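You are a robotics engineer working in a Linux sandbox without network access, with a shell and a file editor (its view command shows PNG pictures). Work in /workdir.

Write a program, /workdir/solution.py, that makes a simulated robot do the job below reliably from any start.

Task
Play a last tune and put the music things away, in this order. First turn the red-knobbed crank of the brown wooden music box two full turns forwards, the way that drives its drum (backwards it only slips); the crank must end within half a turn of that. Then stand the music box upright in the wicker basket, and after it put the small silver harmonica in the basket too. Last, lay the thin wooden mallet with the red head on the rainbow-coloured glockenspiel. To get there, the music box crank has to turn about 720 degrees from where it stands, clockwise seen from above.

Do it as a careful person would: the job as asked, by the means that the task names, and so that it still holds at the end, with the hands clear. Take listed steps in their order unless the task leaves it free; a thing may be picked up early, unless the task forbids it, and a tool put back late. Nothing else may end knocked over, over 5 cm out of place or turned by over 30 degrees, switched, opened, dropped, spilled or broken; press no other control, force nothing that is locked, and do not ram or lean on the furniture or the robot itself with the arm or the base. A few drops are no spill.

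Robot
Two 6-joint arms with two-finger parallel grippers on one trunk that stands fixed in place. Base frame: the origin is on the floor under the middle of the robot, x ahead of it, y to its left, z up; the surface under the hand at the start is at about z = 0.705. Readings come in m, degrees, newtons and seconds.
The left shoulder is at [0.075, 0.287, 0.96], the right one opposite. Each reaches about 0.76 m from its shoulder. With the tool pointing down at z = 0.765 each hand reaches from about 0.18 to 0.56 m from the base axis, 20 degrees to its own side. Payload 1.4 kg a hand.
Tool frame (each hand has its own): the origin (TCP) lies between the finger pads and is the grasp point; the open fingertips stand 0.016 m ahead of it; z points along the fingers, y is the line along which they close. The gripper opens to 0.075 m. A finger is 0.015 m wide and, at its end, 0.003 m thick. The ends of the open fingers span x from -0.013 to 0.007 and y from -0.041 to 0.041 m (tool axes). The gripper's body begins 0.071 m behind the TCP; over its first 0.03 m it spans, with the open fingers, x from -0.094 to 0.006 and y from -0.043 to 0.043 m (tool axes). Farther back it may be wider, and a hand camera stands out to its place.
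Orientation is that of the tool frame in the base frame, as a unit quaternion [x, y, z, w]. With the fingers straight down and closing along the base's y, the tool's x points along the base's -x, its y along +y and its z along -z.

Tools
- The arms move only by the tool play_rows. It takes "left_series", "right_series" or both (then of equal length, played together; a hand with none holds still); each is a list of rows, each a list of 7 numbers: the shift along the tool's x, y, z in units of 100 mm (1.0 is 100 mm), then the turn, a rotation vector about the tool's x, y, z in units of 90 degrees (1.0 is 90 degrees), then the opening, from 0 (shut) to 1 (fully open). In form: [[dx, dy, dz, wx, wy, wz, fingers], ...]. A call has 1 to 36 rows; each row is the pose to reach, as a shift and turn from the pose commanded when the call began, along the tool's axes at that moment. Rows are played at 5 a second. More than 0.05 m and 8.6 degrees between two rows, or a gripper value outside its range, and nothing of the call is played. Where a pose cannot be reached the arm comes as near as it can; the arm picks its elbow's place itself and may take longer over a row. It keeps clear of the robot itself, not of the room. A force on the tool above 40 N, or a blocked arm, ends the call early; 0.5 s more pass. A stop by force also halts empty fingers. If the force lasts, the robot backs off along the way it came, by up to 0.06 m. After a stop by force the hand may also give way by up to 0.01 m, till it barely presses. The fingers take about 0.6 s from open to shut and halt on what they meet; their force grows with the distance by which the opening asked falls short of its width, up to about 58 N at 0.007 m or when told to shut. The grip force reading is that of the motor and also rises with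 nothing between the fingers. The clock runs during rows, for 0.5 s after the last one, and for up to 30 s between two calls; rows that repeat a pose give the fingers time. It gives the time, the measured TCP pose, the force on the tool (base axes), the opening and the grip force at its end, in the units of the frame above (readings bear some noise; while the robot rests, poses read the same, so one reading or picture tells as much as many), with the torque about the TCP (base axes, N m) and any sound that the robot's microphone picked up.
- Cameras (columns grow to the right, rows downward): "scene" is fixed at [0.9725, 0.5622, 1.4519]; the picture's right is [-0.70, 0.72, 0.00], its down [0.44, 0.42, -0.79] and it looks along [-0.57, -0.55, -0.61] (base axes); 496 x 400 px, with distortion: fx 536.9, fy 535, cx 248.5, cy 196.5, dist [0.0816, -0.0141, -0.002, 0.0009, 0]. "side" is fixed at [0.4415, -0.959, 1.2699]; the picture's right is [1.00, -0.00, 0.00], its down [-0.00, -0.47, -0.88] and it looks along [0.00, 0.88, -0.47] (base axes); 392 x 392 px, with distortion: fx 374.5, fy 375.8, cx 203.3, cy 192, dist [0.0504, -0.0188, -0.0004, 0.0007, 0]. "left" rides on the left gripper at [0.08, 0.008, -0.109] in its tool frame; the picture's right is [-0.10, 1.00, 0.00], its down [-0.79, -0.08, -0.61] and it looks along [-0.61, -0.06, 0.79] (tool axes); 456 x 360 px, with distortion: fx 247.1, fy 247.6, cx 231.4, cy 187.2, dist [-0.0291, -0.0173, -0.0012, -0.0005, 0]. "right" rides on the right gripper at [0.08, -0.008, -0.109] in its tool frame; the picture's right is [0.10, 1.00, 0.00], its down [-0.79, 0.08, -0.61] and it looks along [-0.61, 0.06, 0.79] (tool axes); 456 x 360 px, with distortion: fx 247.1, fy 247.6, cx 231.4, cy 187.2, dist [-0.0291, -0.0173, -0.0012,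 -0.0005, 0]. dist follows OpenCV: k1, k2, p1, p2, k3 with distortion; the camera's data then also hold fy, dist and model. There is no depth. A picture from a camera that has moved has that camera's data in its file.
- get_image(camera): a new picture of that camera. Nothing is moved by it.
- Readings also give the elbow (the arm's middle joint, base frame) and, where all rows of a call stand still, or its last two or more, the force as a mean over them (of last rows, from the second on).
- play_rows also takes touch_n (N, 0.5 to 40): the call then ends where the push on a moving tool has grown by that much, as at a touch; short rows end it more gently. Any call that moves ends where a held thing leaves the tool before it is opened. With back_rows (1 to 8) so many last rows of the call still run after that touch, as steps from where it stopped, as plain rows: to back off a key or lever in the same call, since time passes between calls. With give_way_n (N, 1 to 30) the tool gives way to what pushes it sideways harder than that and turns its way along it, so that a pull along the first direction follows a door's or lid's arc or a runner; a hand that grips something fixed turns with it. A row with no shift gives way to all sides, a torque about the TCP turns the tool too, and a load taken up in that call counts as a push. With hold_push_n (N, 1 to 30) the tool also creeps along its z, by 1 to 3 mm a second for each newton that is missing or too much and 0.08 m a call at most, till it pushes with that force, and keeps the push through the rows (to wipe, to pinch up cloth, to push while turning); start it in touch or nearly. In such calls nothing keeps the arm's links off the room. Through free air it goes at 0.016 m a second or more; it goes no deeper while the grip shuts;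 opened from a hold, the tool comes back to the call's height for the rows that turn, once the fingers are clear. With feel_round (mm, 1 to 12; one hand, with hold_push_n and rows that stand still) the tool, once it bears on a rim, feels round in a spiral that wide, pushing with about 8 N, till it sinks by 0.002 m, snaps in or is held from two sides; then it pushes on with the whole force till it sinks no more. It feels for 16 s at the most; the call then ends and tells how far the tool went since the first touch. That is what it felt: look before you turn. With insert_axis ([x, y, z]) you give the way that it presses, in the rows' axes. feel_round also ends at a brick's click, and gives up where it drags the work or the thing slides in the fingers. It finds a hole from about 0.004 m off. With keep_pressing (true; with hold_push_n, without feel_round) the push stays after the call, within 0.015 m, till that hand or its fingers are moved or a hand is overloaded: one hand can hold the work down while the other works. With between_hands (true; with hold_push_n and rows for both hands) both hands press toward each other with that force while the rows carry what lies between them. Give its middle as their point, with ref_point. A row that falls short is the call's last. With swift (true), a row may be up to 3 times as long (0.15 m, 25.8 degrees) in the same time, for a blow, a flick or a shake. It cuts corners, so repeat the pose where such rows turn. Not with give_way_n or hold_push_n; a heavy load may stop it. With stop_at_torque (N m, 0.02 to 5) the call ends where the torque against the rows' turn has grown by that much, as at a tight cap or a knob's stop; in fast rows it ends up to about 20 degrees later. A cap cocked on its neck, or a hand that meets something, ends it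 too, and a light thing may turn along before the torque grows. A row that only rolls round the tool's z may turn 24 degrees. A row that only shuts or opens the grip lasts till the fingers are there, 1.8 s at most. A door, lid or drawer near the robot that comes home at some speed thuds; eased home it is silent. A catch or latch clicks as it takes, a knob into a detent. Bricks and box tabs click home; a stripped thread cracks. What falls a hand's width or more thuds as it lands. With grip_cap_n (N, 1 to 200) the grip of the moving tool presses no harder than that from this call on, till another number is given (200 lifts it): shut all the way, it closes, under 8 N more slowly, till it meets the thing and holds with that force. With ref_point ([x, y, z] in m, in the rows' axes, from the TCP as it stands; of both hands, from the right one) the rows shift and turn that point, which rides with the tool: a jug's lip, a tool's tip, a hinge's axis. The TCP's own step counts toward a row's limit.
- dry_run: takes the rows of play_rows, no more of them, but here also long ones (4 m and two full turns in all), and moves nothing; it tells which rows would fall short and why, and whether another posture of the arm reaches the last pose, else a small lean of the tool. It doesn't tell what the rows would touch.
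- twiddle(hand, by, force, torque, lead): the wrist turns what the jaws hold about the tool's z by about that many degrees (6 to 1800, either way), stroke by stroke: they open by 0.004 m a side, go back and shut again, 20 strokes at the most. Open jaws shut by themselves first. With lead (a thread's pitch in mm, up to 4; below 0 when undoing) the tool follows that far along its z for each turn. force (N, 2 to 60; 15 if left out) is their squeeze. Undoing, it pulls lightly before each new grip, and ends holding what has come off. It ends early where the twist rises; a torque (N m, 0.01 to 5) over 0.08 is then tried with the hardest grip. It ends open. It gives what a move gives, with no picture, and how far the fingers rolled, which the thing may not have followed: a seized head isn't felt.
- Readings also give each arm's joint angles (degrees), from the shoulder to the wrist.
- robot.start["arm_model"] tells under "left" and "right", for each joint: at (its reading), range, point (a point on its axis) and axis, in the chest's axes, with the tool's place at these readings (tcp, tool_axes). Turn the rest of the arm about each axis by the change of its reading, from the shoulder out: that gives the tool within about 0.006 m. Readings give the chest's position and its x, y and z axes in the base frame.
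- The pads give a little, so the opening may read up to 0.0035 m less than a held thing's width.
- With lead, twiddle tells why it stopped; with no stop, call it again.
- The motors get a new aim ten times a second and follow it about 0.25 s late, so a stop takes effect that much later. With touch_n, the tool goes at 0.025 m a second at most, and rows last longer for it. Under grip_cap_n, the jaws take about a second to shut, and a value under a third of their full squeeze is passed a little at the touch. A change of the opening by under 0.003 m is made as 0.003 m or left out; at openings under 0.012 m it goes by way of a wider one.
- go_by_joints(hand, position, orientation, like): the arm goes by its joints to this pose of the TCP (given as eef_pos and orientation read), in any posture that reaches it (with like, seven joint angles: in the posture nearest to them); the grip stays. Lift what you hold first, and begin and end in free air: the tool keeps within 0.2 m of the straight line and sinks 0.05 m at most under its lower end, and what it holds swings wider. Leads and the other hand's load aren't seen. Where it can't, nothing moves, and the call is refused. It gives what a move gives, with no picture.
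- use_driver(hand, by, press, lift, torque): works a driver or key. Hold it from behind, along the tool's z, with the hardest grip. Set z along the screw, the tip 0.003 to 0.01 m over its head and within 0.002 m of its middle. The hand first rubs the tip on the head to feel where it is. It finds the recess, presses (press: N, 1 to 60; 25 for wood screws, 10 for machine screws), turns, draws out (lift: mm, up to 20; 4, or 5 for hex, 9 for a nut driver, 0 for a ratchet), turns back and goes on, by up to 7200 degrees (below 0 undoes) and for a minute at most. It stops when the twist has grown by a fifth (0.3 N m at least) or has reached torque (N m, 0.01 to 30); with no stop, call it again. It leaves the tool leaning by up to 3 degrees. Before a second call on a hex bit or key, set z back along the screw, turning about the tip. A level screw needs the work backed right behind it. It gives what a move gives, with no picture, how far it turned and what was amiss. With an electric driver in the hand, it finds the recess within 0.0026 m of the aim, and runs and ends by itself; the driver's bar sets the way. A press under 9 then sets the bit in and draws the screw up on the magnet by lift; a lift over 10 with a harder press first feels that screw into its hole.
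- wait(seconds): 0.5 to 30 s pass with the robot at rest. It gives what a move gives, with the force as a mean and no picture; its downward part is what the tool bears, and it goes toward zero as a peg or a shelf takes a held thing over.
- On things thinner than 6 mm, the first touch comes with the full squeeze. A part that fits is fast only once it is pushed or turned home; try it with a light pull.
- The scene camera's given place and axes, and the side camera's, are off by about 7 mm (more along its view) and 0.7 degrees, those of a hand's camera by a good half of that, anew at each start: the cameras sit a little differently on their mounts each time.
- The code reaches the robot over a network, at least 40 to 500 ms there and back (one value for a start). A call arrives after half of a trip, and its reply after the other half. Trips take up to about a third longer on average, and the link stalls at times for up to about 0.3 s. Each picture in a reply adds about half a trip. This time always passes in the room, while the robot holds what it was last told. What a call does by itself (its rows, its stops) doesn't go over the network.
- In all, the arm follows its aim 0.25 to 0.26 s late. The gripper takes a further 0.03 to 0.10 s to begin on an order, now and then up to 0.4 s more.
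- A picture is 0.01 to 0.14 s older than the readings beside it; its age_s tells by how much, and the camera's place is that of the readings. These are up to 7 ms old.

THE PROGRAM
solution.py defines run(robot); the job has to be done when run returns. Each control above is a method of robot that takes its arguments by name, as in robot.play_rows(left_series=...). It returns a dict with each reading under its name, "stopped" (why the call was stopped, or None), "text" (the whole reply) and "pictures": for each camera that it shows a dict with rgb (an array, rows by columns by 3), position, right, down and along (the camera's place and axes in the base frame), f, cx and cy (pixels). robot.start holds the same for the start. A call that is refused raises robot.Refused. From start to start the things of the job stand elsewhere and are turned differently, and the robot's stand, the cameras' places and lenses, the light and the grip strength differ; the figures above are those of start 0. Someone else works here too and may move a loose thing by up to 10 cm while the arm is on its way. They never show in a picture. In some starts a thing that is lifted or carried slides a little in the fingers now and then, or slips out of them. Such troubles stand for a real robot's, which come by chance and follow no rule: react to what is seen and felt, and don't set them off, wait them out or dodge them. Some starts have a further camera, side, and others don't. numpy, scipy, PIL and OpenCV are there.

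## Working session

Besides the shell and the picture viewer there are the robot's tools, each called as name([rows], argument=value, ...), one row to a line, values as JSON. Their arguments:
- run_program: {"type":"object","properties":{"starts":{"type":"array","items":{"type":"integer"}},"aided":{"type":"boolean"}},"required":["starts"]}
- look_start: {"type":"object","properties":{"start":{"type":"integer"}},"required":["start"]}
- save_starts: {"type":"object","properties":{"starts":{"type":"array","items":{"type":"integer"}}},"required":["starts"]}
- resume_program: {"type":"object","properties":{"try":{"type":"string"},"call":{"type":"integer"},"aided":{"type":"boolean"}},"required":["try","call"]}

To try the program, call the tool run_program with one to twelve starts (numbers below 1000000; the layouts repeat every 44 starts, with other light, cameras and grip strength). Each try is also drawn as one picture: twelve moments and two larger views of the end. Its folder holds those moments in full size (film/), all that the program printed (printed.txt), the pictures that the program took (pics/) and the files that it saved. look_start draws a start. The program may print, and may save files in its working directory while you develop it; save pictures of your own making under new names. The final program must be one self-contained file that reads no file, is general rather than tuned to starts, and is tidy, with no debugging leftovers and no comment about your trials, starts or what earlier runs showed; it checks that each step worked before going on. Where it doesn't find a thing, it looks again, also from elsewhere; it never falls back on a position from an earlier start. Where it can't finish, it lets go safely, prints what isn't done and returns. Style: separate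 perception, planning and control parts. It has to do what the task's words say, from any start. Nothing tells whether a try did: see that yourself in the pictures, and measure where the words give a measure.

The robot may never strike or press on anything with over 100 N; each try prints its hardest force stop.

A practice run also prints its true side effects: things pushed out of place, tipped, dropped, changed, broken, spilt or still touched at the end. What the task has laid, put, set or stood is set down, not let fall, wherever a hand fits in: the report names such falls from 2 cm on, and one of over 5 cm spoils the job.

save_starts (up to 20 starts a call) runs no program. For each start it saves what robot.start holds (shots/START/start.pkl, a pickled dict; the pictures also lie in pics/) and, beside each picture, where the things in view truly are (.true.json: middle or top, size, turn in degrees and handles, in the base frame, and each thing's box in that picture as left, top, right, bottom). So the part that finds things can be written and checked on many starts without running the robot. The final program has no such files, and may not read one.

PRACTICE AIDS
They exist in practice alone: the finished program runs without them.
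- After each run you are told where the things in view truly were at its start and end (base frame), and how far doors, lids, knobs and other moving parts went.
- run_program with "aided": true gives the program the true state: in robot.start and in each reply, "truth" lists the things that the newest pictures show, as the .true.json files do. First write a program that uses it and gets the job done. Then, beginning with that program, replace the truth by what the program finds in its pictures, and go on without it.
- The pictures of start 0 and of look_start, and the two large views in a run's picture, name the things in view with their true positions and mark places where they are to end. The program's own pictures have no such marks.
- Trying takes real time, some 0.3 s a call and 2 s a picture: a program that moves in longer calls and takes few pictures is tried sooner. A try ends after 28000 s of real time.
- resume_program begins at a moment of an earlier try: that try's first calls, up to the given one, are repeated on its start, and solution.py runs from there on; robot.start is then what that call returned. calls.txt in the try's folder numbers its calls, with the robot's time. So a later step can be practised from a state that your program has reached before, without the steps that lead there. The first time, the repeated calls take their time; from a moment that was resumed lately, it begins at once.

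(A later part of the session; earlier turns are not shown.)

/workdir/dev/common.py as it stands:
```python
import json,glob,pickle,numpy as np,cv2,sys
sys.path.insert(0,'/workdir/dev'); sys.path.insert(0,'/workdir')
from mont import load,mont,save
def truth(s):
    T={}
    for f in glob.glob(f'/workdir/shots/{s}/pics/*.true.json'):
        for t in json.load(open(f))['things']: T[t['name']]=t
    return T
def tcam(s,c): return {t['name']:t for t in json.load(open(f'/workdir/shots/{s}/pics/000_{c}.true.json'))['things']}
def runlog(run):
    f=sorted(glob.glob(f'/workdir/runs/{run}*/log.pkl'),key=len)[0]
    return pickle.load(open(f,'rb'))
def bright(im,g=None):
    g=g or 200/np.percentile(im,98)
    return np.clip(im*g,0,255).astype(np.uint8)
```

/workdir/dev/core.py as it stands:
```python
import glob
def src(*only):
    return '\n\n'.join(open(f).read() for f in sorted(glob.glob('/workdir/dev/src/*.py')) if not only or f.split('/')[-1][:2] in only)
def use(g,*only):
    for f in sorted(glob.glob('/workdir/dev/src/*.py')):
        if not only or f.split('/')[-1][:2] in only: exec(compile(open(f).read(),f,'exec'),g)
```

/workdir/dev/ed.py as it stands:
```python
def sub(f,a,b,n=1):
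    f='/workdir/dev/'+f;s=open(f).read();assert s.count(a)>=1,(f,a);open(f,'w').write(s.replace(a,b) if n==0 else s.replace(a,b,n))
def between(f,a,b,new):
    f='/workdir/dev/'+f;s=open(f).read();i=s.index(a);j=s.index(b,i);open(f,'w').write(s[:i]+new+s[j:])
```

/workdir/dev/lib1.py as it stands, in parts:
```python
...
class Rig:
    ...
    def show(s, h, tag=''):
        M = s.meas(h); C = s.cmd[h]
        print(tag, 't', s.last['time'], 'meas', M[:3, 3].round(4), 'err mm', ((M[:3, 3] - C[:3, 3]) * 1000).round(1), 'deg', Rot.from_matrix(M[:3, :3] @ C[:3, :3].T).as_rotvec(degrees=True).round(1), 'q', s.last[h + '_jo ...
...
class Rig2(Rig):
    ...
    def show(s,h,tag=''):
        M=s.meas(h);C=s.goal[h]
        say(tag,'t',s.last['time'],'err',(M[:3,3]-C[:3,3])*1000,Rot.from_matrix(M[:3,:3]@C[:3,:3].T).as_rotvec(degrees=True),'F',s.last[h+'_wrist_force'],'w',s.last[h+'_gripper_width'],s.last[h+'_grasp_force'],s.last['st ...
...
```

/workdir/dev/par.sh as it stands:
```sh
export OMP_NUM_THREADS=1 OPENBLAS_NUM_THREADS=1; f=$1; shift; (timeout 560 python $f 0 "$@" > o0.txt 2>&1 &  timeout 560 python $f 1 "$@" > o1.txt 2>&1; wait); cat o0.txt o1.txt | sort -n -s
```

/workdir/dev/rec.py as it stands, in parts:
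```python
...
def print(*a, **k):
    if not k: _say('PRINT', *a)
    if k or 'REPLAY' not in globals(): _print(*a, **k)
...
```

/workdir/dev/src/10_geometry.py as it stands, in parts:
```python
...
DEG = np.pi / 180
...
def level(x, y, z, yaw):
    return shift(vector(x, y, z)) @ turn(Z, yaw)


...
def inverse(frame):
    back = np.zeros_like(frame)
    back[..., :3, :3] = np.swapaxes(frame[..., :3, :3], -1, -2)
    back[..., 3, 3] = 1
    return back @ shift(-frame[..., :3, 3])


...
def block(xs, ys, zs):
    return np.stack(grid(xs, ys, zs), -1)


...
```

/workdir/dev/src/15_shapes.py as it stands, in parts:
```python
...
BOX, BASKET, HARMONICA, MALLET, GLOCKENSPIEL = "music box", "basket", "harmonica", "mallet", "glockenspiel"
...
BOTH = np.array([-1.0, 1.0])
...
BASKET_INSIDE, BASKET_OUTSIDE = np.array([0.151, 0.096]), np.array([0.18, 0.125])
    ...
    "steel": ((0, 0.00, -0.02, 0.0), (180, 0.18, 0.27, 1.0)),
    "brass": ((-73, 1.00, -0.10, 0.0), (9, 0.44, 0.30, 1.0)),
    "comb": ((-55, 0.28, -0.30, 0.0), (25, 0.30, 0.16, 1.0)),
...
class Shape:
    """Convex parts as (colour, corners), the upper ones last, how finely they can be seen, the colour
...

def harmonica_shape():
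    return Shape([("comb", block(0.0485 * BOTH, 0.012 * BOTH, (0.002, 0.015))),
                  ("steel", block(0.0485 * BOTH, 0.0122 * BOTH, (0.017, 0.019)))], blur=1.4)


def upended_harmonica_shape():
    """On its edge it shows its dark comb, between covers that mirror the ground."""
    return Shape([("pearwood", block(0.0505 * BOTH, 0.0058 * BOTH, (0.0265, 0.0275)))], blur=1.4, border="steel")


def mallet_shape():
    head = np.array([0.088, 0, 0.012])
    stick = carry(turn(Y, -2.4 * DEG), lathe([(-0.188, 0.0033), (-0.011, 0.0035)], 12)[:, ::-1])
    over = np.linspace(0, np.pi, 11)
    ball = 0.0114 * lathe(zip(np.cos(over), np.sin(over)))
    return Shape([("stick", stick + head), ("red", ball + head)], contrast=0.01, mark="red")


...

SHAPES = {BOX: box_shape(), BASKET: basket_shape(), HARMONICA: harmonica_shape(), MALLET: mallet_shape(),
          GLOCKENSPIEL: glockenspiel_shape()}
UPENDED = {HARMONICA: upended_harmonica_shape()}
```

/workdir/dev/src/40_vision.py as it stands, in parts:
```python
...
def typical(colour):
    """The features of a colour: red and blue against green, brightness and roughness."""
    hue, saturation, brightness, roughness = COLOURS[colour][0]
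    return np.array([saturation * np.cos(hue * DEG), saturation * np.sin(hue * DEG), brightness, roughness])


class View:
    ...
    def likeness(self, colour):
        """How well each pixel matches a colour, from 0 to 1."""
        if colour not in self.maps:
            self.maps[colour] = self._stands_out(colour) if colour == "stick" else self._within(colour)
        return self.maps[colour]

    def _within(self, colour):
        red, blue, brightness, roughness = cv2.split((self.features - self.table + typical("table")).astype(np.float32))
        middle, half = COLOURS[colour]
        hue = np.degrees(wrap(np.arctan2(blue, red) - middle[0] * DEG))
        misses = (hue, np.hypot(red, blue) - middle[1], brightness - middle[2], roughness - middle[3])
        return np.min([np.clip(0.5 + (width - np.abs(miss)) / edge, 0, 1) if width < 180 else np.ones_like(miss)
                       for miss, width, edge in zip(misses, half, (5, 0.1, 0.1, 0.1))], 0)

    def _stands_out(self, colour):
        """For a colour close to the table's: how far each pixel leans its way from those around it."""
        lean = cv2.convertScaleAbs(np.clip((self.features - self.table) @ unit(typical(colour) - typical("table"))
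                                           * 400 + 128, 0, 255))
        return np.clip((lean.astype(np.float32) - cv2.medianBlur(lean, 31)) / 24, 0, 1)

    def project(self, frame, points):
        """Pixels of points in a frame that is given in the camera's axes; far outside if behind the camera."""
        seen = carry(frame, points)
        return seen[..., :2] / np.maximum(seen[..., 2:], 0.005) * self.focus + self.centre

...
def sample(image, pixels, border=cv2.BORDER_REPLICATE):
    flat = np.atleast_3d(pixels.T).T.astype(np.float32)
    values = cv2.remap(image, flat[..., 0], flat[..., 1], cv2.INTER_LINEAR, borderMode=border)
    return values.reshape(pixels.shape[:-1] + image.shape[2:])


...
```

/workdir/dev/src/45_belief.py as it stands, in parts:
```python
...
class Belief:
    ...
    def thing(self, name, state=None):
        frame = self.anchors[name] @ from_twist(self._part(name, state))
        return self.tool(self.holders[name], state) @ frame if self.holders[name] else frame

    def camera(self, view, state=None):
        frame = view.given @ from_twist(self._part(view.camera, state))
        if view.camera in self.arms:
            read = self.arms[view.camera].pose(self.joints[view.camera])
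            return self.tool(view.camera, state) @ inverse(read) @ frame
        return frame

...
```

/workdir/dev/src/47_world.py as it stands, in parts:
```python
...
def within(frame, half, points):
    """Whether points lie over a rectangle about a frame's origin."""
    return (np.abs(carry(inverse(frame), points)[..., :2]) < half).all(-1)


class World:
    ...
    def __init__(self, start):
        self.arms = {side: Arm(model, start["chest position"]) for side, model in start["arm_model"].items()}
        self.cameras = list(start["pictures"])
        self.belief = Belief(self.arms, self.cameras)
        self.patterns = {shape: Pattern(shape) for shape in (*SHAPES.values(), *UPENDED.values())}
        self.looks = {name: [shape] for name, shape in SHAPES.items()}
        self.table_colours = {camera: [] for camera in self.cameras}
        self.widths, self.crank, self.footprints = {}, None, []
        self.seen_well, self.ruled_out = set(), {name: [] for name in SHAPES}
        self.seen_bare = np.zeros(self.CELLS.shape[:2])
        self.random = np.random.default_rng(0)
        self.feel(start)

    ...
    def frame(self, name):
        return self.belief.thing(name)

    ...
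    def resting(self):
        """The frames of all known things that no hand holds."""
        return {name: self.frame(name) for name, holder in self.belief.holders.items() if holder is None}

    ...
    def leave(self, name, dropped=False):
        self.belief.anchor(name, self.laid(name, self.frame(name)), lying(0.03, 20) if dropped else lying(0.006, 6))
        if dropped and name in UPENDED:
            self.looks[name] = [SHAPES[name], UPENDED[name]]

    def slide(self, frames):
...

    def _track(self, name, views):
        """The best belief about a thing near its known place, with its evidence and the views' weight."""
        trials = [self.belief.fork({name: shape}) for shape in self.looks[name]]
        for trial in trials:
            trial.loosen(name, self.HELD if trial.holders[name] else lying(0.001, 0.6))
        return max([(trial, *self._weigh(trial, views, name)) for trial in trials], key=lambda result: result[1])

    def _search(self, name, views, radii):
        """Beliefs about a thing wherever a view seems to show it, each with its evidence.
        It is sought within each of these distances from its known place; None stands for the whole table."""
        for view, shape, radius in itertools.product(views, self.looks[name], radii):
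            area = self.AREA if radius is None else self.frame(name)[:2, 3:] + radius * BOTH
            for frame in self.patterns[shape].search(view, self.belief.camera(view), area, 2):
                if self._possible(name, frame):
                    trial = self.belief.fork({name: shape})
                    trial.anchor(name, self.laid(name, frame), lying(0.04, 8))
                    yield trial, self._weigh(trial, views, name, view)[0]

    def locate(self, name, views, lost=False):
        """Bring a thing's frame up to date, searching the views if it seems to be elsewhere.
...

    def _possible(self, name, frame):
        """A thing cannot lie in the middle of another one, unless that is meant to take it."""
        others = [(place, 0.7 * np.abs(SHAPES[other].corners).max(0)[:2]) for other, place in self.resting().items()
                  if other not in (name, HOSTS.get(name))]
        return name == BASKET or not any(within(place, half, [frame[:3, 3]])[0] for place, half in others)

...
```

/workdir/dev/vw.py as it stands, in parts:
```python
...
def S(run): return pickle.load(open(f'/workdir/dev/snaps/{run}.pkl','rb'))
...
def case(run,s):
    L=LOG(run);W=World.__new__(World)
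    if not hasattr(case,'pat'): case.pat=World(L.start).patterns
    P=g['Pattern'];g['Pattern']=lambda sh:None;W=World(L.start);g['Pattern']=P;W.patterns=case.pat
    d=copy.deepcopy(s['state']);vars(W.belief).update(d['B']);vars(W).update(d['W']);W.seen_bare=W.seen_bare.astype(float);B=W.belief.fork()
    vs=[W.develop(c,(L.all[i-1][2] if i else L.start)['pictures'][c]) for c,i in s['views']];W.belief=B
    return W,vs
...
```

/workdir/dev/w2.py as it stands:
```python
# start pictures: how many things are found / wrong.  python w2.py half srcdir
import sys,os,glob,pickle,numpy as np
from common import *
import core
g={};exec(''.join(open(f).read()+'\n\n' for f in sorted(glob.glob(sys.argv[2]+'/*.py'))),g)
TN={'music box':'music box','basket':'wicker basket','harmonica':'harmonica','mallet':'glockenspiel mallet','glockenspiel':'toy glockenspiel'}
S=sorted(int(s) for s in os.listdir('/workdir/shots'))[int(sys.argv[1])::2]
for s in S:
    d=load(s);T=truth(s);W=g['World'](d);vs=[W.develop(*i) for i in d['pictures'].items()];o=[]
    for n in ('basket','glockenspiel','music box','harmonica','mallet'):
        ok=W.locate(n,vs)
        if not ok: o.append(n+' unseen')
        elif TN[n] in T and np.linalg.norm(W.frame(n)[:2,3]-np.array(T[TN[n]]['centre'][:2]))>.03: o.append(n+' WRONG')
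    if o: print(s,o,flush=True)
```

```bash
cd /workdir; ls runs | tail -3; d=runs/029_start2214; cut -c1-150 $d/trace.txt | grep -v "locate \(music\|malle\|glock\|baske\)" | awk '/transfer harmonica/{f=1} f' | head -60; echo; d=runs/029_start2218; cut -c1-150 $d/trace.txt | grep -v "locate \(music\|malle\|glock\|baske\)" | awk '/transfer harmonica/{f=1} f' | head -22
```

```text
029_start2221
029_start2222
029_start2223
 76 transfer harmonica left g[8] cost 5.1 (0.757 0.306 0.709 -5) 
 77 follow l to (0.384 0.183 0.887 164) lean 30 el 125 off [1, 0, 1] F [6, -3, 1] w 0.0536 
 78 locate harmo ok (0.384 0.182 0.706 -16) le 0.76/0.3  
 79 follow l to (0.384 0.182 0.761 164) lean 30 el 137 off [0, -2, -2] F [1, 1, 3] w 0.0536 
 80 locate harmo UNSEEN (0.384 0.182 0.706 -16) le 0.00/1.0 +2  
 82 locate harmo UNSEEN (0.384 0.182 0.706 -16) le 0.00/1.0 sc 0.01/0.3 si 0.01/0.6 +12  
 83 follow l to (0.384 0.182 0.726 164) lean 30 el 138 off [-2, 0, -2] F [1, -1, 2] w 0.0536 
 84 locate harmo UNSEEN (0.384 0.182 0.706 -16) le 0.00/1.0  
 86 locate harmo UNSEEN (0.384 0.182 0.706 -16) le 0.00/1.0 sc 0.00/0.0 si 0.05/0.2 +12  
 87 fingers left ask 0.0000 got 0.0000 
 88 fingers left ask 0.0540 got 0.0544 
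 88 PRINT Trying again: the fingers did not shut on the harmonica as they should.
 89 follow l to (0.382 0.182 0.887 164) lean 29 el 126 off [0, 0, 0] F [0, 1, -2] w 0.0544 
 92 locate harmo UNSEEN (0.384 0.182 0.705 -16) sc 0.00/0.6 si 0.05/0.7 le 0.39/0.5 +33  
 93 follow l to (0.342 0.197 0.930 160) lean 0 el 97 off [-1, 0, -2] F [-3, 1, -1] w 0.0544 
 96 locate harmo UNSEEN (0.384 0.182 0.705 -16) le 0.24/0.9 sc 0.00/0.6 si 0.09/0.7 +75  
 97 follow l to (0.296 0.344 0.930 -170) lean 0 el 112 off [-1, 2, 1] F [4, 1, 3] w 0.0544 
100 locate harmo UNSEEN (0.384 0.182 0.705 -16) le 0.44/0.8 sc 0.00/0.0 si 0.00/0.0 +75  
101 follow l to (0.518 0.342 0.900 -175) lean 10 el 58 off [0, 0, -2] F [-8, -1, -2] w 0.0544 
104 locate harmo UNSEEN (0.384 0.182 0.705 -16) le 0.00/0.0 sc 0.00/0.0 si 0.00/0.0 +75  
105 follow l to (0.295 0.083 0.930 137) lean 0 el 92 off [-2, 1, 0] F [3, -4, 1] w 0.0544 
108 locate harmo UNSEEN (0.384 0.182 0.705 -16) le 0.24/1.0 sc 0.00/0.0 si 0.00/0.0 +75  
109 follow l to (0.514 0.090 0.900 155) lean 15 el 45 off [2, 0, 0] F [-8, 3, -1] w 0.0544 
112 locate harmo UNSEEN (0.384 0.182 0.705 -16) le 0.00/0.0 sc 0.00/0.0 si 0.00/0.0 +63  
113 follow l to (0.200 0.560 1.000 -120) lean 0 el 83 off [-2, 1, 0] F [2, 3, 1] w 0.0752 
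114 follow r to (0.295 -0.083 0.930 -137) lean 0 el 91 off [-3, 1, -2] F [2, 1, 1] w 0.0744 
117 locate harmo ok (0.462 0.183 0.705 -16) ri 0.48/0.6 sc 0.00/0.0 si 0.00/0.0 +75  
117 basket_aid None 
117 transfer harmonica left g[38]* cost 8.8 (0.769 0.325 0.709 10) 
118 follow r to (0.200 -0.560 1.000 120) lean 0 el 83 off [1, -1, 0] F [1, 1, -2] w 0.0744 
119 follow l to (0.443 0.189 0.887 -176) lean 30 el 111 off [0, -1, 0] F [1, -2, 2] w 0.0540 
120 locate harmo UNSEEN (0.462 0.183 0.705 -16) le 0.17/0.6 +5  
122 locate harmo UNSEEN (0.462 0.183 0.705 -16) le 0.16/0.6 sc 0.00/0.0 si 0.39/0.5 +33  
123 follow l to (0.444 0.188 0.900 164) lean 0 el 68 off [-1, 1, -1] F [-6, 1, -1] w 0.0540 
124 locate harmo ok (0.464 0.209 0.704 -16) le 0.63/1.0 +5  
124 PRINT Trying again: the harmonica is not where it was.
127 locate harmo ok (0.462 0.213 0.704 -16) sc 0.00/0.0 si 0.42/0.5 le 0.75/1.0 +33  
127 basket_aid None [4s]
127 transfer harmonica left g[38]* cost 9.5 (0.770 0.326 0.709 10) 
128 follow l to (0.444 0.219 0.887 -175) lean 30 el 113 off [0, 2, 1] F [3, -1, 0] w 0.0540 
129 locate harmo UNSEEN (0.463 0.214 0.704 -15) le 0.46/0.6 +5  
131 locate harmo ok (0.463 0.214 0.704 -15) le 0.47/0.5 sc 0.00/0.0 si 0.45/0.5 +33  
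132 follow l to (0.444 0.219 0.759 -175) lean 30 el 124 off [-1, 1, -1] F [-1, -1, 3] w 0.0540 
133 locate harmo UNSEEN (0.463 0.214 0.704 -15) le 0.25/0.9 +3  
135 locate harmo UNSEEN (0.463 0.214 0.704 -15) le 0.27/0.9 sc 0.00/0.0 si 0.41/0.5 +27  
136 follow l to (0.444 0.219 0.724 -175) lean 30 el 124 off [-3, 0, -2] F [0, 0, 1] w 0.0540 
137 locate harmo UNSEEN (0.463 0.214 0.704 -15) le 0.29/0.8 +3  
139 locate harmo UNSEEN (0.463 0.214 0.704 -15) le 0.32/0.7 sc 0.00/0.0 si 0.48/0.1 +33  
140 follow l to (0.444 0.219 0.724 -175) lean 30 el 125 off [-2, 0, -2] F [2, -2, -1] w 0.0540 
141 fingers left ask 0.0000 got 0.0272 
142 PRINT Trying again: the left arm was stopped in row 5 (left hand): the held thing left the tool; the commanded pose is now the measured one.
142 PRINT Trying again: the harmonica left the fingers.
143 fingers left ask 0.0160 got 0.0160 
144 follow l to (0.441 0.220 0.887 -175) lean 30 el 114 off [-1, 1, -1] F [1, 0, -4] w 0.0160 
147 locate harmo UNSEEN (0.462 0.221 0.705 5) sc 0.00/0.0 si 0.79/0.3 le 0.05/0.6 +33  
148 follow l to (0.413 0.231 0.930 169) lean 5 el 84 off [-1, 0, -1] F [-6, 0, -1] w 0.0160 
151 locate harmo ok (0.456 0.233 0.705 -2) le 0.68/0.9 sc 0.00/0.0 si 0.26/0.5 +69  
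151 basket_aid None [4s]
151 transfer harmonica left g[38] cost 8.7 (0.769 0.326 0.709 10) 
152 follow l to (0.437 0.234 0.887 178) lean 30 el 116 off [0, 0, 1] F [4, -1, 0] w 0.0540 

 69 transfer harmonica right g[1] cost 2.7 (0.315 0.114 0.705 -11) 
 70 follow l to (0.200 0.560 1.000 -120) lean 0 el 83 off [-2, 0, 1] F [1, 0, -1] w 0.0747 
 71 follow r to (0.144 -0.545 0.887 170) lean 0 el 120 off [0, 0, 2] F [3, -5, 1] w 0.0540 
 72 locate harmo UNSEEN (0.144 -0.545 0.705 170) ri 0.01/1.0 +4  
 74 locate harmo UNSEEN (0.144 -0.545 0.705 170) ri 0.01/1.0 sc 0.59/0.7 si 0.00/0.0 +30  
 75 follow r to (0.138 -0.527 0.900 109) lean 0 el 118 off [1, -1, 2] F [1, -2, -1] w 0.0540 
 76 locate harmo UNSEEN (0.144 -0.545 0.705 170) ri 0.00/1.0 +4  
 78 locate harmo UNSEEN (0.144 -0.545 0.705 170) ri 0.00/1.0 sc 0.57/0.7 si 0.00/0.0 +30  
 79 follow r to (0.131 -0.508 0.930 109) lean 0 el 117 off [0, 1, 1] F [0, 0, -2] w 0.0540 
 82 locate harmo UNSEEN (0.144 -0.545 0.705 170) ri 0.00/1.0 sc 0.57/0.7 si 0.00/0.0 +30  
 83 follow r to (0.200 -0.560 1.000 120) lean 0 el 84 off [0, 1, -2] F [-3, 6, -4] w 0.0750 
 84 follow l to (0.296 0.344 0.930 -170) lean 0 el 111 off [0, -1, 1] F [3, 1, 1] w 0.0747 
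 87 locate harmo ok (0.224 0.425 0.705 -102) le 0.00/0.0 sc 0.00/0.0 si 0.00/0.0 +24  
 87 PRINT Trying again: the harmonica did not show.
 90 locate harmo ok (0.223 0.425 0.705 -102) sc 0.85/0.3 si 0.59/0.5 le 0.91/0.6  
 90 basket_aid None 
 90 transfer harmonica left g[23]* cost 3.4 (0.525 0.407 0.711 -135) 
 91 follow l to (0.230 0.460 0.887 -82) lean 0 el 124 off [-1, 0, 1] F [3, 2, 1] w 0.0537 
 92 locate harmo ok (0.225 0.424 0.705 -102) le 0.94/0.8  
 93 follow l to (0.232 0.460 0.759 -82) lean 0 el 137 off [-1, -1, 0] F [-1, 0, 1] w 0.0537 
 94 locate harmo ok (0.226 0.424 0.705 -102) le 0.78/0.9  
 95 follow l to (0.233 0.459 0.724 -82) lean 0 el 138 off [-2, -2, -1] F [0, 0, 1] w 0.0537 
```

```bash
cd /workdir/dev; timeout 550 python replay.py 029_start2214; rm -f ../v/a.png; python vw.py 029_start2214 harmonica 92:left 96:left 100:left 108:left 129:left 133:left
```

```text
029_start2214 125 215
92:left False ['scene 0.00/0.6', 'side 0.05/0.7', 'left 0.29/0.4'] [0.384 0.182 0.705]
96:left False ['left 0.24/0.9', 'scene 0.00/0.6', 'side 0.07/0.7'] [0.384 0.182 0.705]
100:left False ['left 0.27/0.9', 'scene 0.00/0.6', 'side 0.05/0.7'] [0.384 0.182 0.705]
108:left False ['left 0.23/1.0', 'scene 0.00/0.6', 'side 0.09/0.7'] [0.384 0.182 0.705]
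129:left False ['left 0.46/0.6'] [0.463 0.214 0.704]
133:left False ['left 0.31/0.9'] [0.463 0.214 0.704]
```

View /workdir/v/a.png

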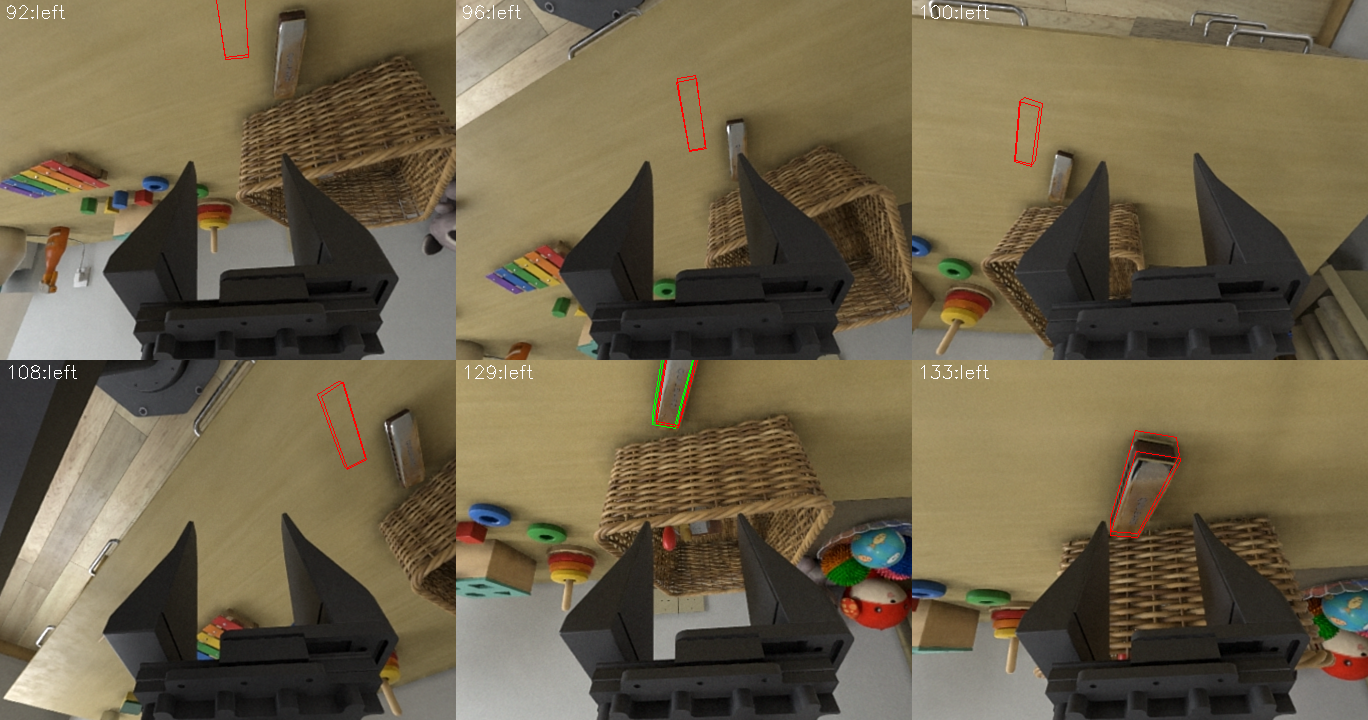

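```bash
cd /workdir/dev; cat src/45_belief.py | sed -n 1,50p; cat > d8.py <<'E'
from vw import *
for run,calls,xyz in(('029_start2214',(92,100,108,124,129,133,137),(.463,.214,.705,-15)),('026_start1121',(142,154),(.522,.334,.713,-92))):
  for call in calls:
    s=[s for s in S(run) if s['call']==call and s['name']==HARMONICA][0];W,vs=case(run,s)
    v=[v for v in vs if v.camera=='left'][0];F=inverse(W.belief.camera(v))@level(*xyz[:3],xyz[3]*DEG)
    p=v.project(F,block(np.linspace(-.04,.04,6),[0],[.019]));f=sample(v.features,p)-v.table+typical('table')
    print(call,' '.join('%4.0f/%.2f/%5.2f/%.1f'%(np.degrees(np.arctan2(b,r)),np.hypot(r,b),l,ro) for r,b,l,ro in f),sample(v.free,p).round())
E
python d8.py
```

```text
# ======================================================================================
# Perception: what all pictures and readings tell together
# ======================================================================================

class Belief:
    """A Kalman filter over the errors of the arms' readings, of the cameras' places, and the things' frames.

    Each arm has a lasting bias in its joints and a slack that changes as it moves. A thing's frame is a
    twist away from its anchor, which is fixed in the room or in the hand that holds it."""
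    BIAS, SLACK = np.radians([1.0, 1.0, 1.5, 2.5, 2.5, 2.5]), np.full(6, 0.4 * DEG)
    HAND_CAMERA = np.array([0.004, 0.004, 0.006, 0.5 * DEG, 0.5 * DEG, 0.5 * DEG])
    FIXED_CAMERA = np.array([0.008, 0.008, 0.015, 0.8 * DEG, 0.8 * DEG, 0.8 * DEG])
    FIT_NOISE = np.diag([0.0007, 0.0007, 0.0007, 0.25 * DEG, 0.25 * DEG, 0.25 * DEG]) ** 2
    FIT_WEIGHT = 0.25

    def __init__(self, arms, cameras):
        self.arms = arms
        spreads = {camera: self.HAND_CAMERA if camera in arms else self.FIXED_CAMERA for camera in cameras}
        spreads.update({(side, "bias"): self.BIAS for side in arms})
        spreads.update({(side, "slack"): self.SLACK for side in arms})
        spreads.update({name: np.zeros(6) for name in SHAPES})
        self.rows = {key: row for row, key in enumerate(spreads)}
        self.state = np.zeros((len(spreads), 6))
        self.doubt = np.diag(np.concatenate(list(spreads.values())) ** 2)
        self.joints, self.anchors, self.holders, self.shapes = {}, {}, {}, dict(SHAPES)

    def fork(self, shapes=()):
        other = copy.copy(self)
        other.__dict__.update({key: value.copy() for key, value in vars(self).items()})
        other.shapes.update(shapes)
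        return other

    def _part(self, key, state=None):
        return (self.state if state is None else state)[..., self.rows[key], :]

    def _fade(self, key, kept, spread):
        """Keep a share of what is known about one part, and add the given uncertainty."""
        span = slice(6 * self.rows[key], 6 * self.rows[key] + 6)
        self.state[self.rows[key]] *= kept
        self.doubt[span] *= kept
        self.doubt[:, span] *= kept
        self.doubt[span, span] += np.diag(spread) ** 2

    def move(self, side, joints):
        kept = np.exp(-np.linalg.norm(joints - self.joints.get(side, joints)) / (90 * DEG))
        self._fade((side, "slack"), kept, self.SLACK * np.sqrt(1 - kept ** 2))
        self.joints[side] = joints

    def anchor(self, name, frame, spread, holder=None):
        self._fade(name, 0, spread)
92  -70/0.12/-0.04/0.1  -62/0.27/-0.06/0.2  -61/0.28/-0.09/0.2  -49/0.26/-0.13/0.2  -57/0.53/-0.14/0.2  -62/0.58/-0.13/0.3 [1. 1. 1. 1. 1. 1.]
100  -72/0.10/-0.01/0.1  -68/0.12/-0.01/0.2  -61/0.28/-0.06/0.2  -58/0.29/-0.09/0.2  -56/0.34/-0.11/0.2  -66/0.51/-0.11/0.4 [1. 1. 1. 1. 1. 1.]
108  -71/0.10/-0.07/0.2  -72/0.12/-0.07/0.2  -61/0.18/-0.09/0.3  -63/0.47/-0.16/0.2  -58/0.37/-0.16/0.1  -59/0.56/-0.17/0.2 [1. 1. 1. 1. 1. 1.]
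124  -74/0.07/-0.11/0.2  -81/0.09/-0.24/0.4  -73/0.12/-0.21/0.4  -64/0.20/-0.12/0.3  -61/0.32/-0.10/0.2  -60/0.44/-0.13/0.2 [1. 1. 1. 1. 1. 1.]
129  -72/0.13/-0.09/0.1  -70/0.12/-0.07/0.1  -59/0.18/-0.09/0.3  -60/0.37/-0.16/0.2  -57/0.42/-0.17/0.2  -62/0.49/-0.14/0.1 [1. 1. 1. 1. 1. 1.]
133  -63/0.20/-0.09/0.1  -61/0.42/-0.12/0.1  -50/0.21/-0.17/0.1  -54/0.33/-0.21/0.1  -56/0.39/-0.17/0.2  -63/0.67/-0.19/0.2 [1. 1. 1. 1. 1. 1.]
137  -63/0.39/-0.10/0.1  -63/0.50/-0.13/0.1  -61/0.50/-0.26/0.2  -60/0.37/-0.22/0.2  -56/0.41/-0.21/0.2  -63/0.71/-0.23/0.3 [1. 1. 1. 1. 1. 1.]
142  -64/0.11/-0.33/0.2 -173/0.03/-0.22/0.1  178/0.04/-0.24/0.1  -73/0.08/-0.09/0.5  -67/0.22/-0.16/0.4  -65/0.41/-0.22/0.3 [0. 0. 0. 1. 1. 1.]
154 -101/0.06/-0.02/0.2 -132/0.07/-0.01/0.2 -114/0.05/-0.04/0.4  -95/0.06/-0.08/0.4  -87/0.09/-0.08/0.1  -91/0.07/-0.05/0.3 [1. 1. 1. 1. 1. 1.]
```

```bash
cd /workdir/dev; rm -rf src_t; cp -r src src_t; cat > e.py <<'E'
from ed import *
f='src/15_shapes.py'
sub(f,'''    "brass": (''','''    "mirror": ((-58, 0.25, -0.13, 0.12), (9, 0.35, 0.14, 0.22)),
    "brass": (''')
sub(f,'''def harmonica_shape():
    return Shape([("comb", block(0.0485 * BOTH, 0.012 * BOTH, (0.002, 0.015))),
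                  ("steel", block(''','''def harmonica_shape(cover):
    return Shape([("comb", block(0.0485 * BOTH, 0.012 * BOTH, (0.002, 0.015))),
                  (cover, block(''')
sub(f,'''HARMONICA: harmonica_shape(), MALLET: mallet_shape(),
          GLOCKENSPIEL''','''HARMONICA: harmonica_shape("steel"), MALLET: mallet_shape(),
          GLOCKENSPIEL''')
sub(f,'''UPENDED = {HARMONICA: upended_harmonica_shape()}''','''# How the harmonica may also look: after a fall, and next to the basket, whose wicker its cover mirrors.
UPENDED, MIRRORING = upended_harmonica_shape(), harmonica_shape("mirror")''')
f='src/40_vision.py'
sub(f,'''            self.maps[colour] = self._stands_out(colour) if colour == "stick" else self._within(colour)
''','''            own = self._stands_out(colour) if colour == "stick" else self._within(colour)
            self.maps[colour] = np.maximum(own, self.likeness("steel")) if colour == "mirror" else own
''')
f='src/47_world.py'
sub(f,"(*SHAPES.values(), *UPENDED.values())}\n        self.looks = {name: [shape] for name, shape in SHAPES.items()}\n","(*SHAPES.values(), UPENDED, MIRRORING)}\n")
sub(f,"self.seen_well, self.ruled_out = set(), {name: [] for name in SHAPES}","self.seen_well, self.tumbled, self.ruled_out = set(), set(), {name: [] for name in SHAPES}")
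sub(f,'''        if dropped and name in UPENDED:
            self.looks[name] = [SHAPES[name], UPENDED[name]]
''','''        if dropped:
            self.tumbled.add(name)
''')
sub(f,"    def _track(self, name, views):",'''    def _looks(self, name):
        """The shapes in which a thing may show."""
        if name != HARMONICA:
            return [SHAPES[name]]
        return [SHAPES[name]] + [UPENDED] * (name in self.tumbled) + [MIRRORING] * (name in self.seen_well)

    def _track(self, name, views):''')
sub(f,"for shape in self.looks[name]]\n","for shape in self._looks(name) if self._possible(name, shape, self.frame(name))]\n")
sub(f,"itertools.product(views, self.looks[name], radii)","itertools.product(views, self._looks(name), radii)")
sub(f,"if self._possible(name, frame):","if self._possible(name, shape, frame) and self._vacant(name, frame):")
sub(f,'''    def _possible(self, name, frame):
''','''    def _possible(self, name, shape, frame):
        basket = self.resting().get(BASKET)
        return shape is not MIRRORING or basket is not None and within(basket, BASKET_OUTSIDE + 0.12, [frame[:3, 3]])[0]

    def _vacant(self, name, frame):
''')
E
python e.py; cat > d9.py <<'E'
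from vw import *
for run,calls in(('029_start2214',(80,82,92,96,100,108,117,120,122,124,129,133,137,147,151)),('026_start1121',(142,154,215,218))):
  for call in calls:
    s=[s for s in S(run) if s['call']==call and s['name']==HARMONICA][0];W,vs=case(run,s);W.seen_well.add(HARMONICA);M=[];m0=W._match
    def m(b,vv,n,r): o=m0(b,vv,n,r);M.append((round(float(o[0]),2),round(float(o[1]),1),vv.camera[:2],'M' if b.shapes[n] is MIRRORING else 's',b.thing(n)[:2,3].round(2).tolist()));return o
    W._match=m;ok=W.locate(HARMONICA,vs,lost=call in(96,100,108,117,151));print(call,ok,W.frame(HARMONICA)[:2,3].round(3),sorted([m for m in M if m[1]>.3])[::-1][:2])
E
python d9.py
```

```text
80 False [0.384 0.182] [(0.31, 0.8, 'le', 'M', [0.43, 0.22]), (0.29, 0.8, 'le', 'M', [0.43, 0.22])]
82 False [0.384 0.182] [(0.49, 0.5, 'si', 's', [0.46, 0.22]), (0.49, 0.4, 'si', 's', [0.32, 0.2])]
92 True [0.462 0.216] [(0.6, 1.0, 'le', 'M', [0.46, 0.22]), (0.59, 1.0, 'le', 'M', [0.46, 0.22])]
96 False [0.384 0.182] [(0.49, 0.4, 'si', 's', [0.34, 0.26]), (0.49, 0.4, 'si', 's', [0.31, 0.19])]
100 True [0.46  0.219] [(0.74, 0.8, 'le', 'M', [0.46, 0.22]), (0.74, 0.8, 'le', 'M', [0.46, 0.22])]
108 True [0.467 0.219] [(0.68, 1.0, 'le', 'M', [0.47, 0.22]), (0.68, 1.0, 'le', 'M', [0.47, 0.22])]
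117 True [0.469 0.227] [(0.72, 0.6, 'si', 'M', [0.47, 0.23]), (0.72, 0.6, 'si', 'M', [0.47, 0.23])]
120 True [0.462 0.183] [(0.61, 0.5, 'le', 'M', [0.47, 0.22]), (0.6, 0.5, 'le', 'M', [0.46, 0.22])]
122 True [0.467 0.225] [(0.61, 0.5, 'le', 'M', [0.47, 0.22]), (0.6, 0.5, 'le', 'M', [0.46, 0.22])]
124 True [0.463 0.219] [(0.83, 1.0, 'le', 'M', [0.46, 0.22]), (0.82, 1.0, 'le', 'M', [0.46, 0.22])]
129 False [0.463 0.214] [(0.46, 0.6, 'le', 's', [0.46, 0.21]), (0.39, 0.6, 'le', 'M', [0.49, 0.21])]
133 True [0.464 0.214] [(0.55, 0.9, 'le', 'M', [0.47, 0.21]), (0.54, 0.9, 'le', 'M', [0.47, 0.21])]
137 False [0.463 0.214] [(0.4, 0.8, 'le', 'M', [0.46, 0.22]), (0.33, 0.8, 'le', 'M', [0.46, 0.21])]
147 False [0.462 0.221] [(0.48, 0.4, 'si', 's', [0.34, 0.19]), (0.48, 0.4, 'le', 'M', [0.48, 0.23])]
151 True [0.457 0.233] [(0.77, 0.9, 'le', 'M', [0.46, 0.23]), (0.77, 0.9, 'le', 'M', [0.46, 0.23])]
142 False [0.613 0.339] [(0.37, 0.4, 'le', 's', [0.51, 0.32]), (0.16, 1.0, 'le', 's', [0.61, 0.34])]
154 False [0.613 0.339] [(0.57, 0.7, 'le', 'M', [0.52, 0.34]), (0.56, 0.7, 'le', 's', [0.52, 0.34])]
215 False [0.71  0.336] [(0.4, 0.4, 'le', 'M', [0.58, 0.28]), (0.34, 0.5, 'si', 's', [0.56, 0.19])]
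218 False [0.71  0.336] [(0.7, 0.4, 'le', 's', [0.63, 0.34]), (0.68, 0.4, 'le', 'M', [0.63, 0.34])]
```

```bash
cd /workdir/dev; cat > e.py <<'E'
from ed import *
f='src/47_world.py'
between(f,"    def _looks(self, name):","    def _track(",'''    def _looks(self, name):
        """The shapes in which a thing may show."""
        others = [MIRRORING] + [UPENDED] * (name in self.tumbled) if name == HARMONICA else []
        return [SHAPES[name]] + others

''')
E
python e.py; sed -i "s/if not ok: o.append(n+' unseen')/if not ok: o.append(n+' unseen')/" w2.py; bash par.sh w2.py src
```

```text
15 ['mallet unseen']
23 ['basket WRONG']
27 ['basket WRONG']
31 ['basket WRONG']
38 ['basket WRONG']
39 ['mallet unseen']
47 ['basket WRONG']
```

```bash
cd /workdir/dev; bash par.sh s1.py | tail -20
```

```text
[(('harmonica', 'WRONG'), 1), (('harmonica', 'miss'), 1), (('harmonica', 'ok'), 63), (('mallet', 'ok'), 18), (('music box', 'miss'), 1), (('music box', 'ok'), 79)]
[(('harmonica', 'ok'), 57), (('mallet', 'WRONG'), 1), (('mallet', 'ok'), 22), (('music box', 'miss'), 3), (('music box', 'ok'), 77)]
011_start1 11 music box miss 0.17
012_start0 109 harmonica WRONG 0.29
012_start10 7 music box miss 0.32
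012_start10 45 music box miss 0.20
013_start6 108 mallet WRONG 0.32
014_start18 22 music box miss 0.24
014_start26 103 harmonica miss 0.20
```

```bash
cd /workdir; cat dev/build.sh; wc -l dev/src/*
```

```text
cd /workdir/dev; python -c "
import core,sys
s=core.src().replace('\n\n\n\n','\n\n\n')
open('/workdir/solution.py','w').write(s+(open('rec.py').read() if len(sys.argv)<2 else ''))" $1; python -m py_compile ../solution.py; wc -l ../solution.py
    12 dev/src/00_head.py
    99 dev/src/10_geometry.py
   113 dev/src/15_shapes.py
    63 dev/src/17_bodies.py
    65 dev/src/20_kinematics.py
   278 dev/src/40_vision.py
    93 dev/src/45_belief.py
   272 dev/src/47_world.py
   167 dev/src/50_reach.py
   343 dev/src/55_plans.py
   115 dev/src/60_control.py
   427 dev/src/70_job.py
  2047 total
```

```bash
cd /workdir/dev; cat par.sh; sed -n 1,80p fake.py
```

```text
export OMP_NUM_THREADS=1 OPENBLAS_NUM_THREADS=1; f=$1; shift; (timeout 560 python $f 0 "$@" > o0.txt 2>&1 &  timeout 560 python $f 1 "$@" > o1.txt 2>&1; wait); cat o0.txt o1.txt | sort -n -s
# kinematic stand-in to shake out code errors: ideal arm, no pictures (locate is stubbed)
from p1 import *
core.use(globals(),'60','70')
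def go(s):
    d=load(s);T=truth(s)
    class Rb:
        start=d
        class Refused(Exception): pass
        def __init__(r): r.T={h:from_axes(Rotation.from_quat(d[h+'_orientation']).as_matrix().T,d[h+'_eef_pos']) for h in('left','right')};r.w={h:.075 for h in r.T};r.n=0;r.rows=0
        def play_rows(r,grip_cap_n=None,**k):
            (h,rows),=k.items();h=h.split('_')[0];R=np.array(rows);F=from_twist(R[:,:6]/Rig.ROW_UNITS);a,b=apart(np.vstack([np.eye(4)[None],F[:-1]]),F);r.n+=1;r.rows+=len(R)
            assert a.max()<.05 and b.max()<8.6*DEG and len(R)<=36,(a.max(),b.max())
            r.T[h]=r.T[h]@F[-1];r.w[h]=R[-1,6]*.075 or J.grip.width
            return {'stopped':None,'text':'',**{k:v for h in r.T for k,v in{h+'_orientation':Rotation.from_matrix(r.T[h][:3,:3]).as_quat(),h+'_eef_pos':r.T[h][:3,3],h+'_gripper_width':r.w[h]}.items()}}
    rb=Rb();J=Job(rb);W=J.world;W.belief=Belief(W.arms,W.cameras);W.feel(d);W.seen_bare[:]=1;W.crank=0.
    for n,k in TN.items(): W.belief.anchor(n,tframe(T[k]),lying(.001,1));W.footprints.append(carry(W.frame(n),slab_points(SLABS[n]))[:,:2])
    W.vagueness=lambda *a:0.01;W.locate=lambda *a,**k:True;J.rig.views=lambda *c:[];W.read_crank=lambda v,m:True
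    tc=J.turn_crank;ci=J.close_in;o=[]
    def t(st): tc(st);W.crank=st.cranks[-1]+Winder.LAG;o.append('%s%.0f'%(st.side[0],W.crank/DEG))
    def c(n,w): J.grip=w.grip;ci(n,w);o.append('%s %s%d:%.1f'%(n[:4],w.side[0],(gi(n,w.grip) if w.grip not in PUSHES else -1),w.cost))
    J.turn_crank=t;J.close_in=c;t0=time.time();J.do();print(s,*o,'calls',rb.n,'rows',rb.rows,'%.0fs'%(time.time()-t0),flush=True)
for s in ([int(a) for a in sys.argv[2:]] or range(44))[int(sys.argv[1])::2]: go(s)
```

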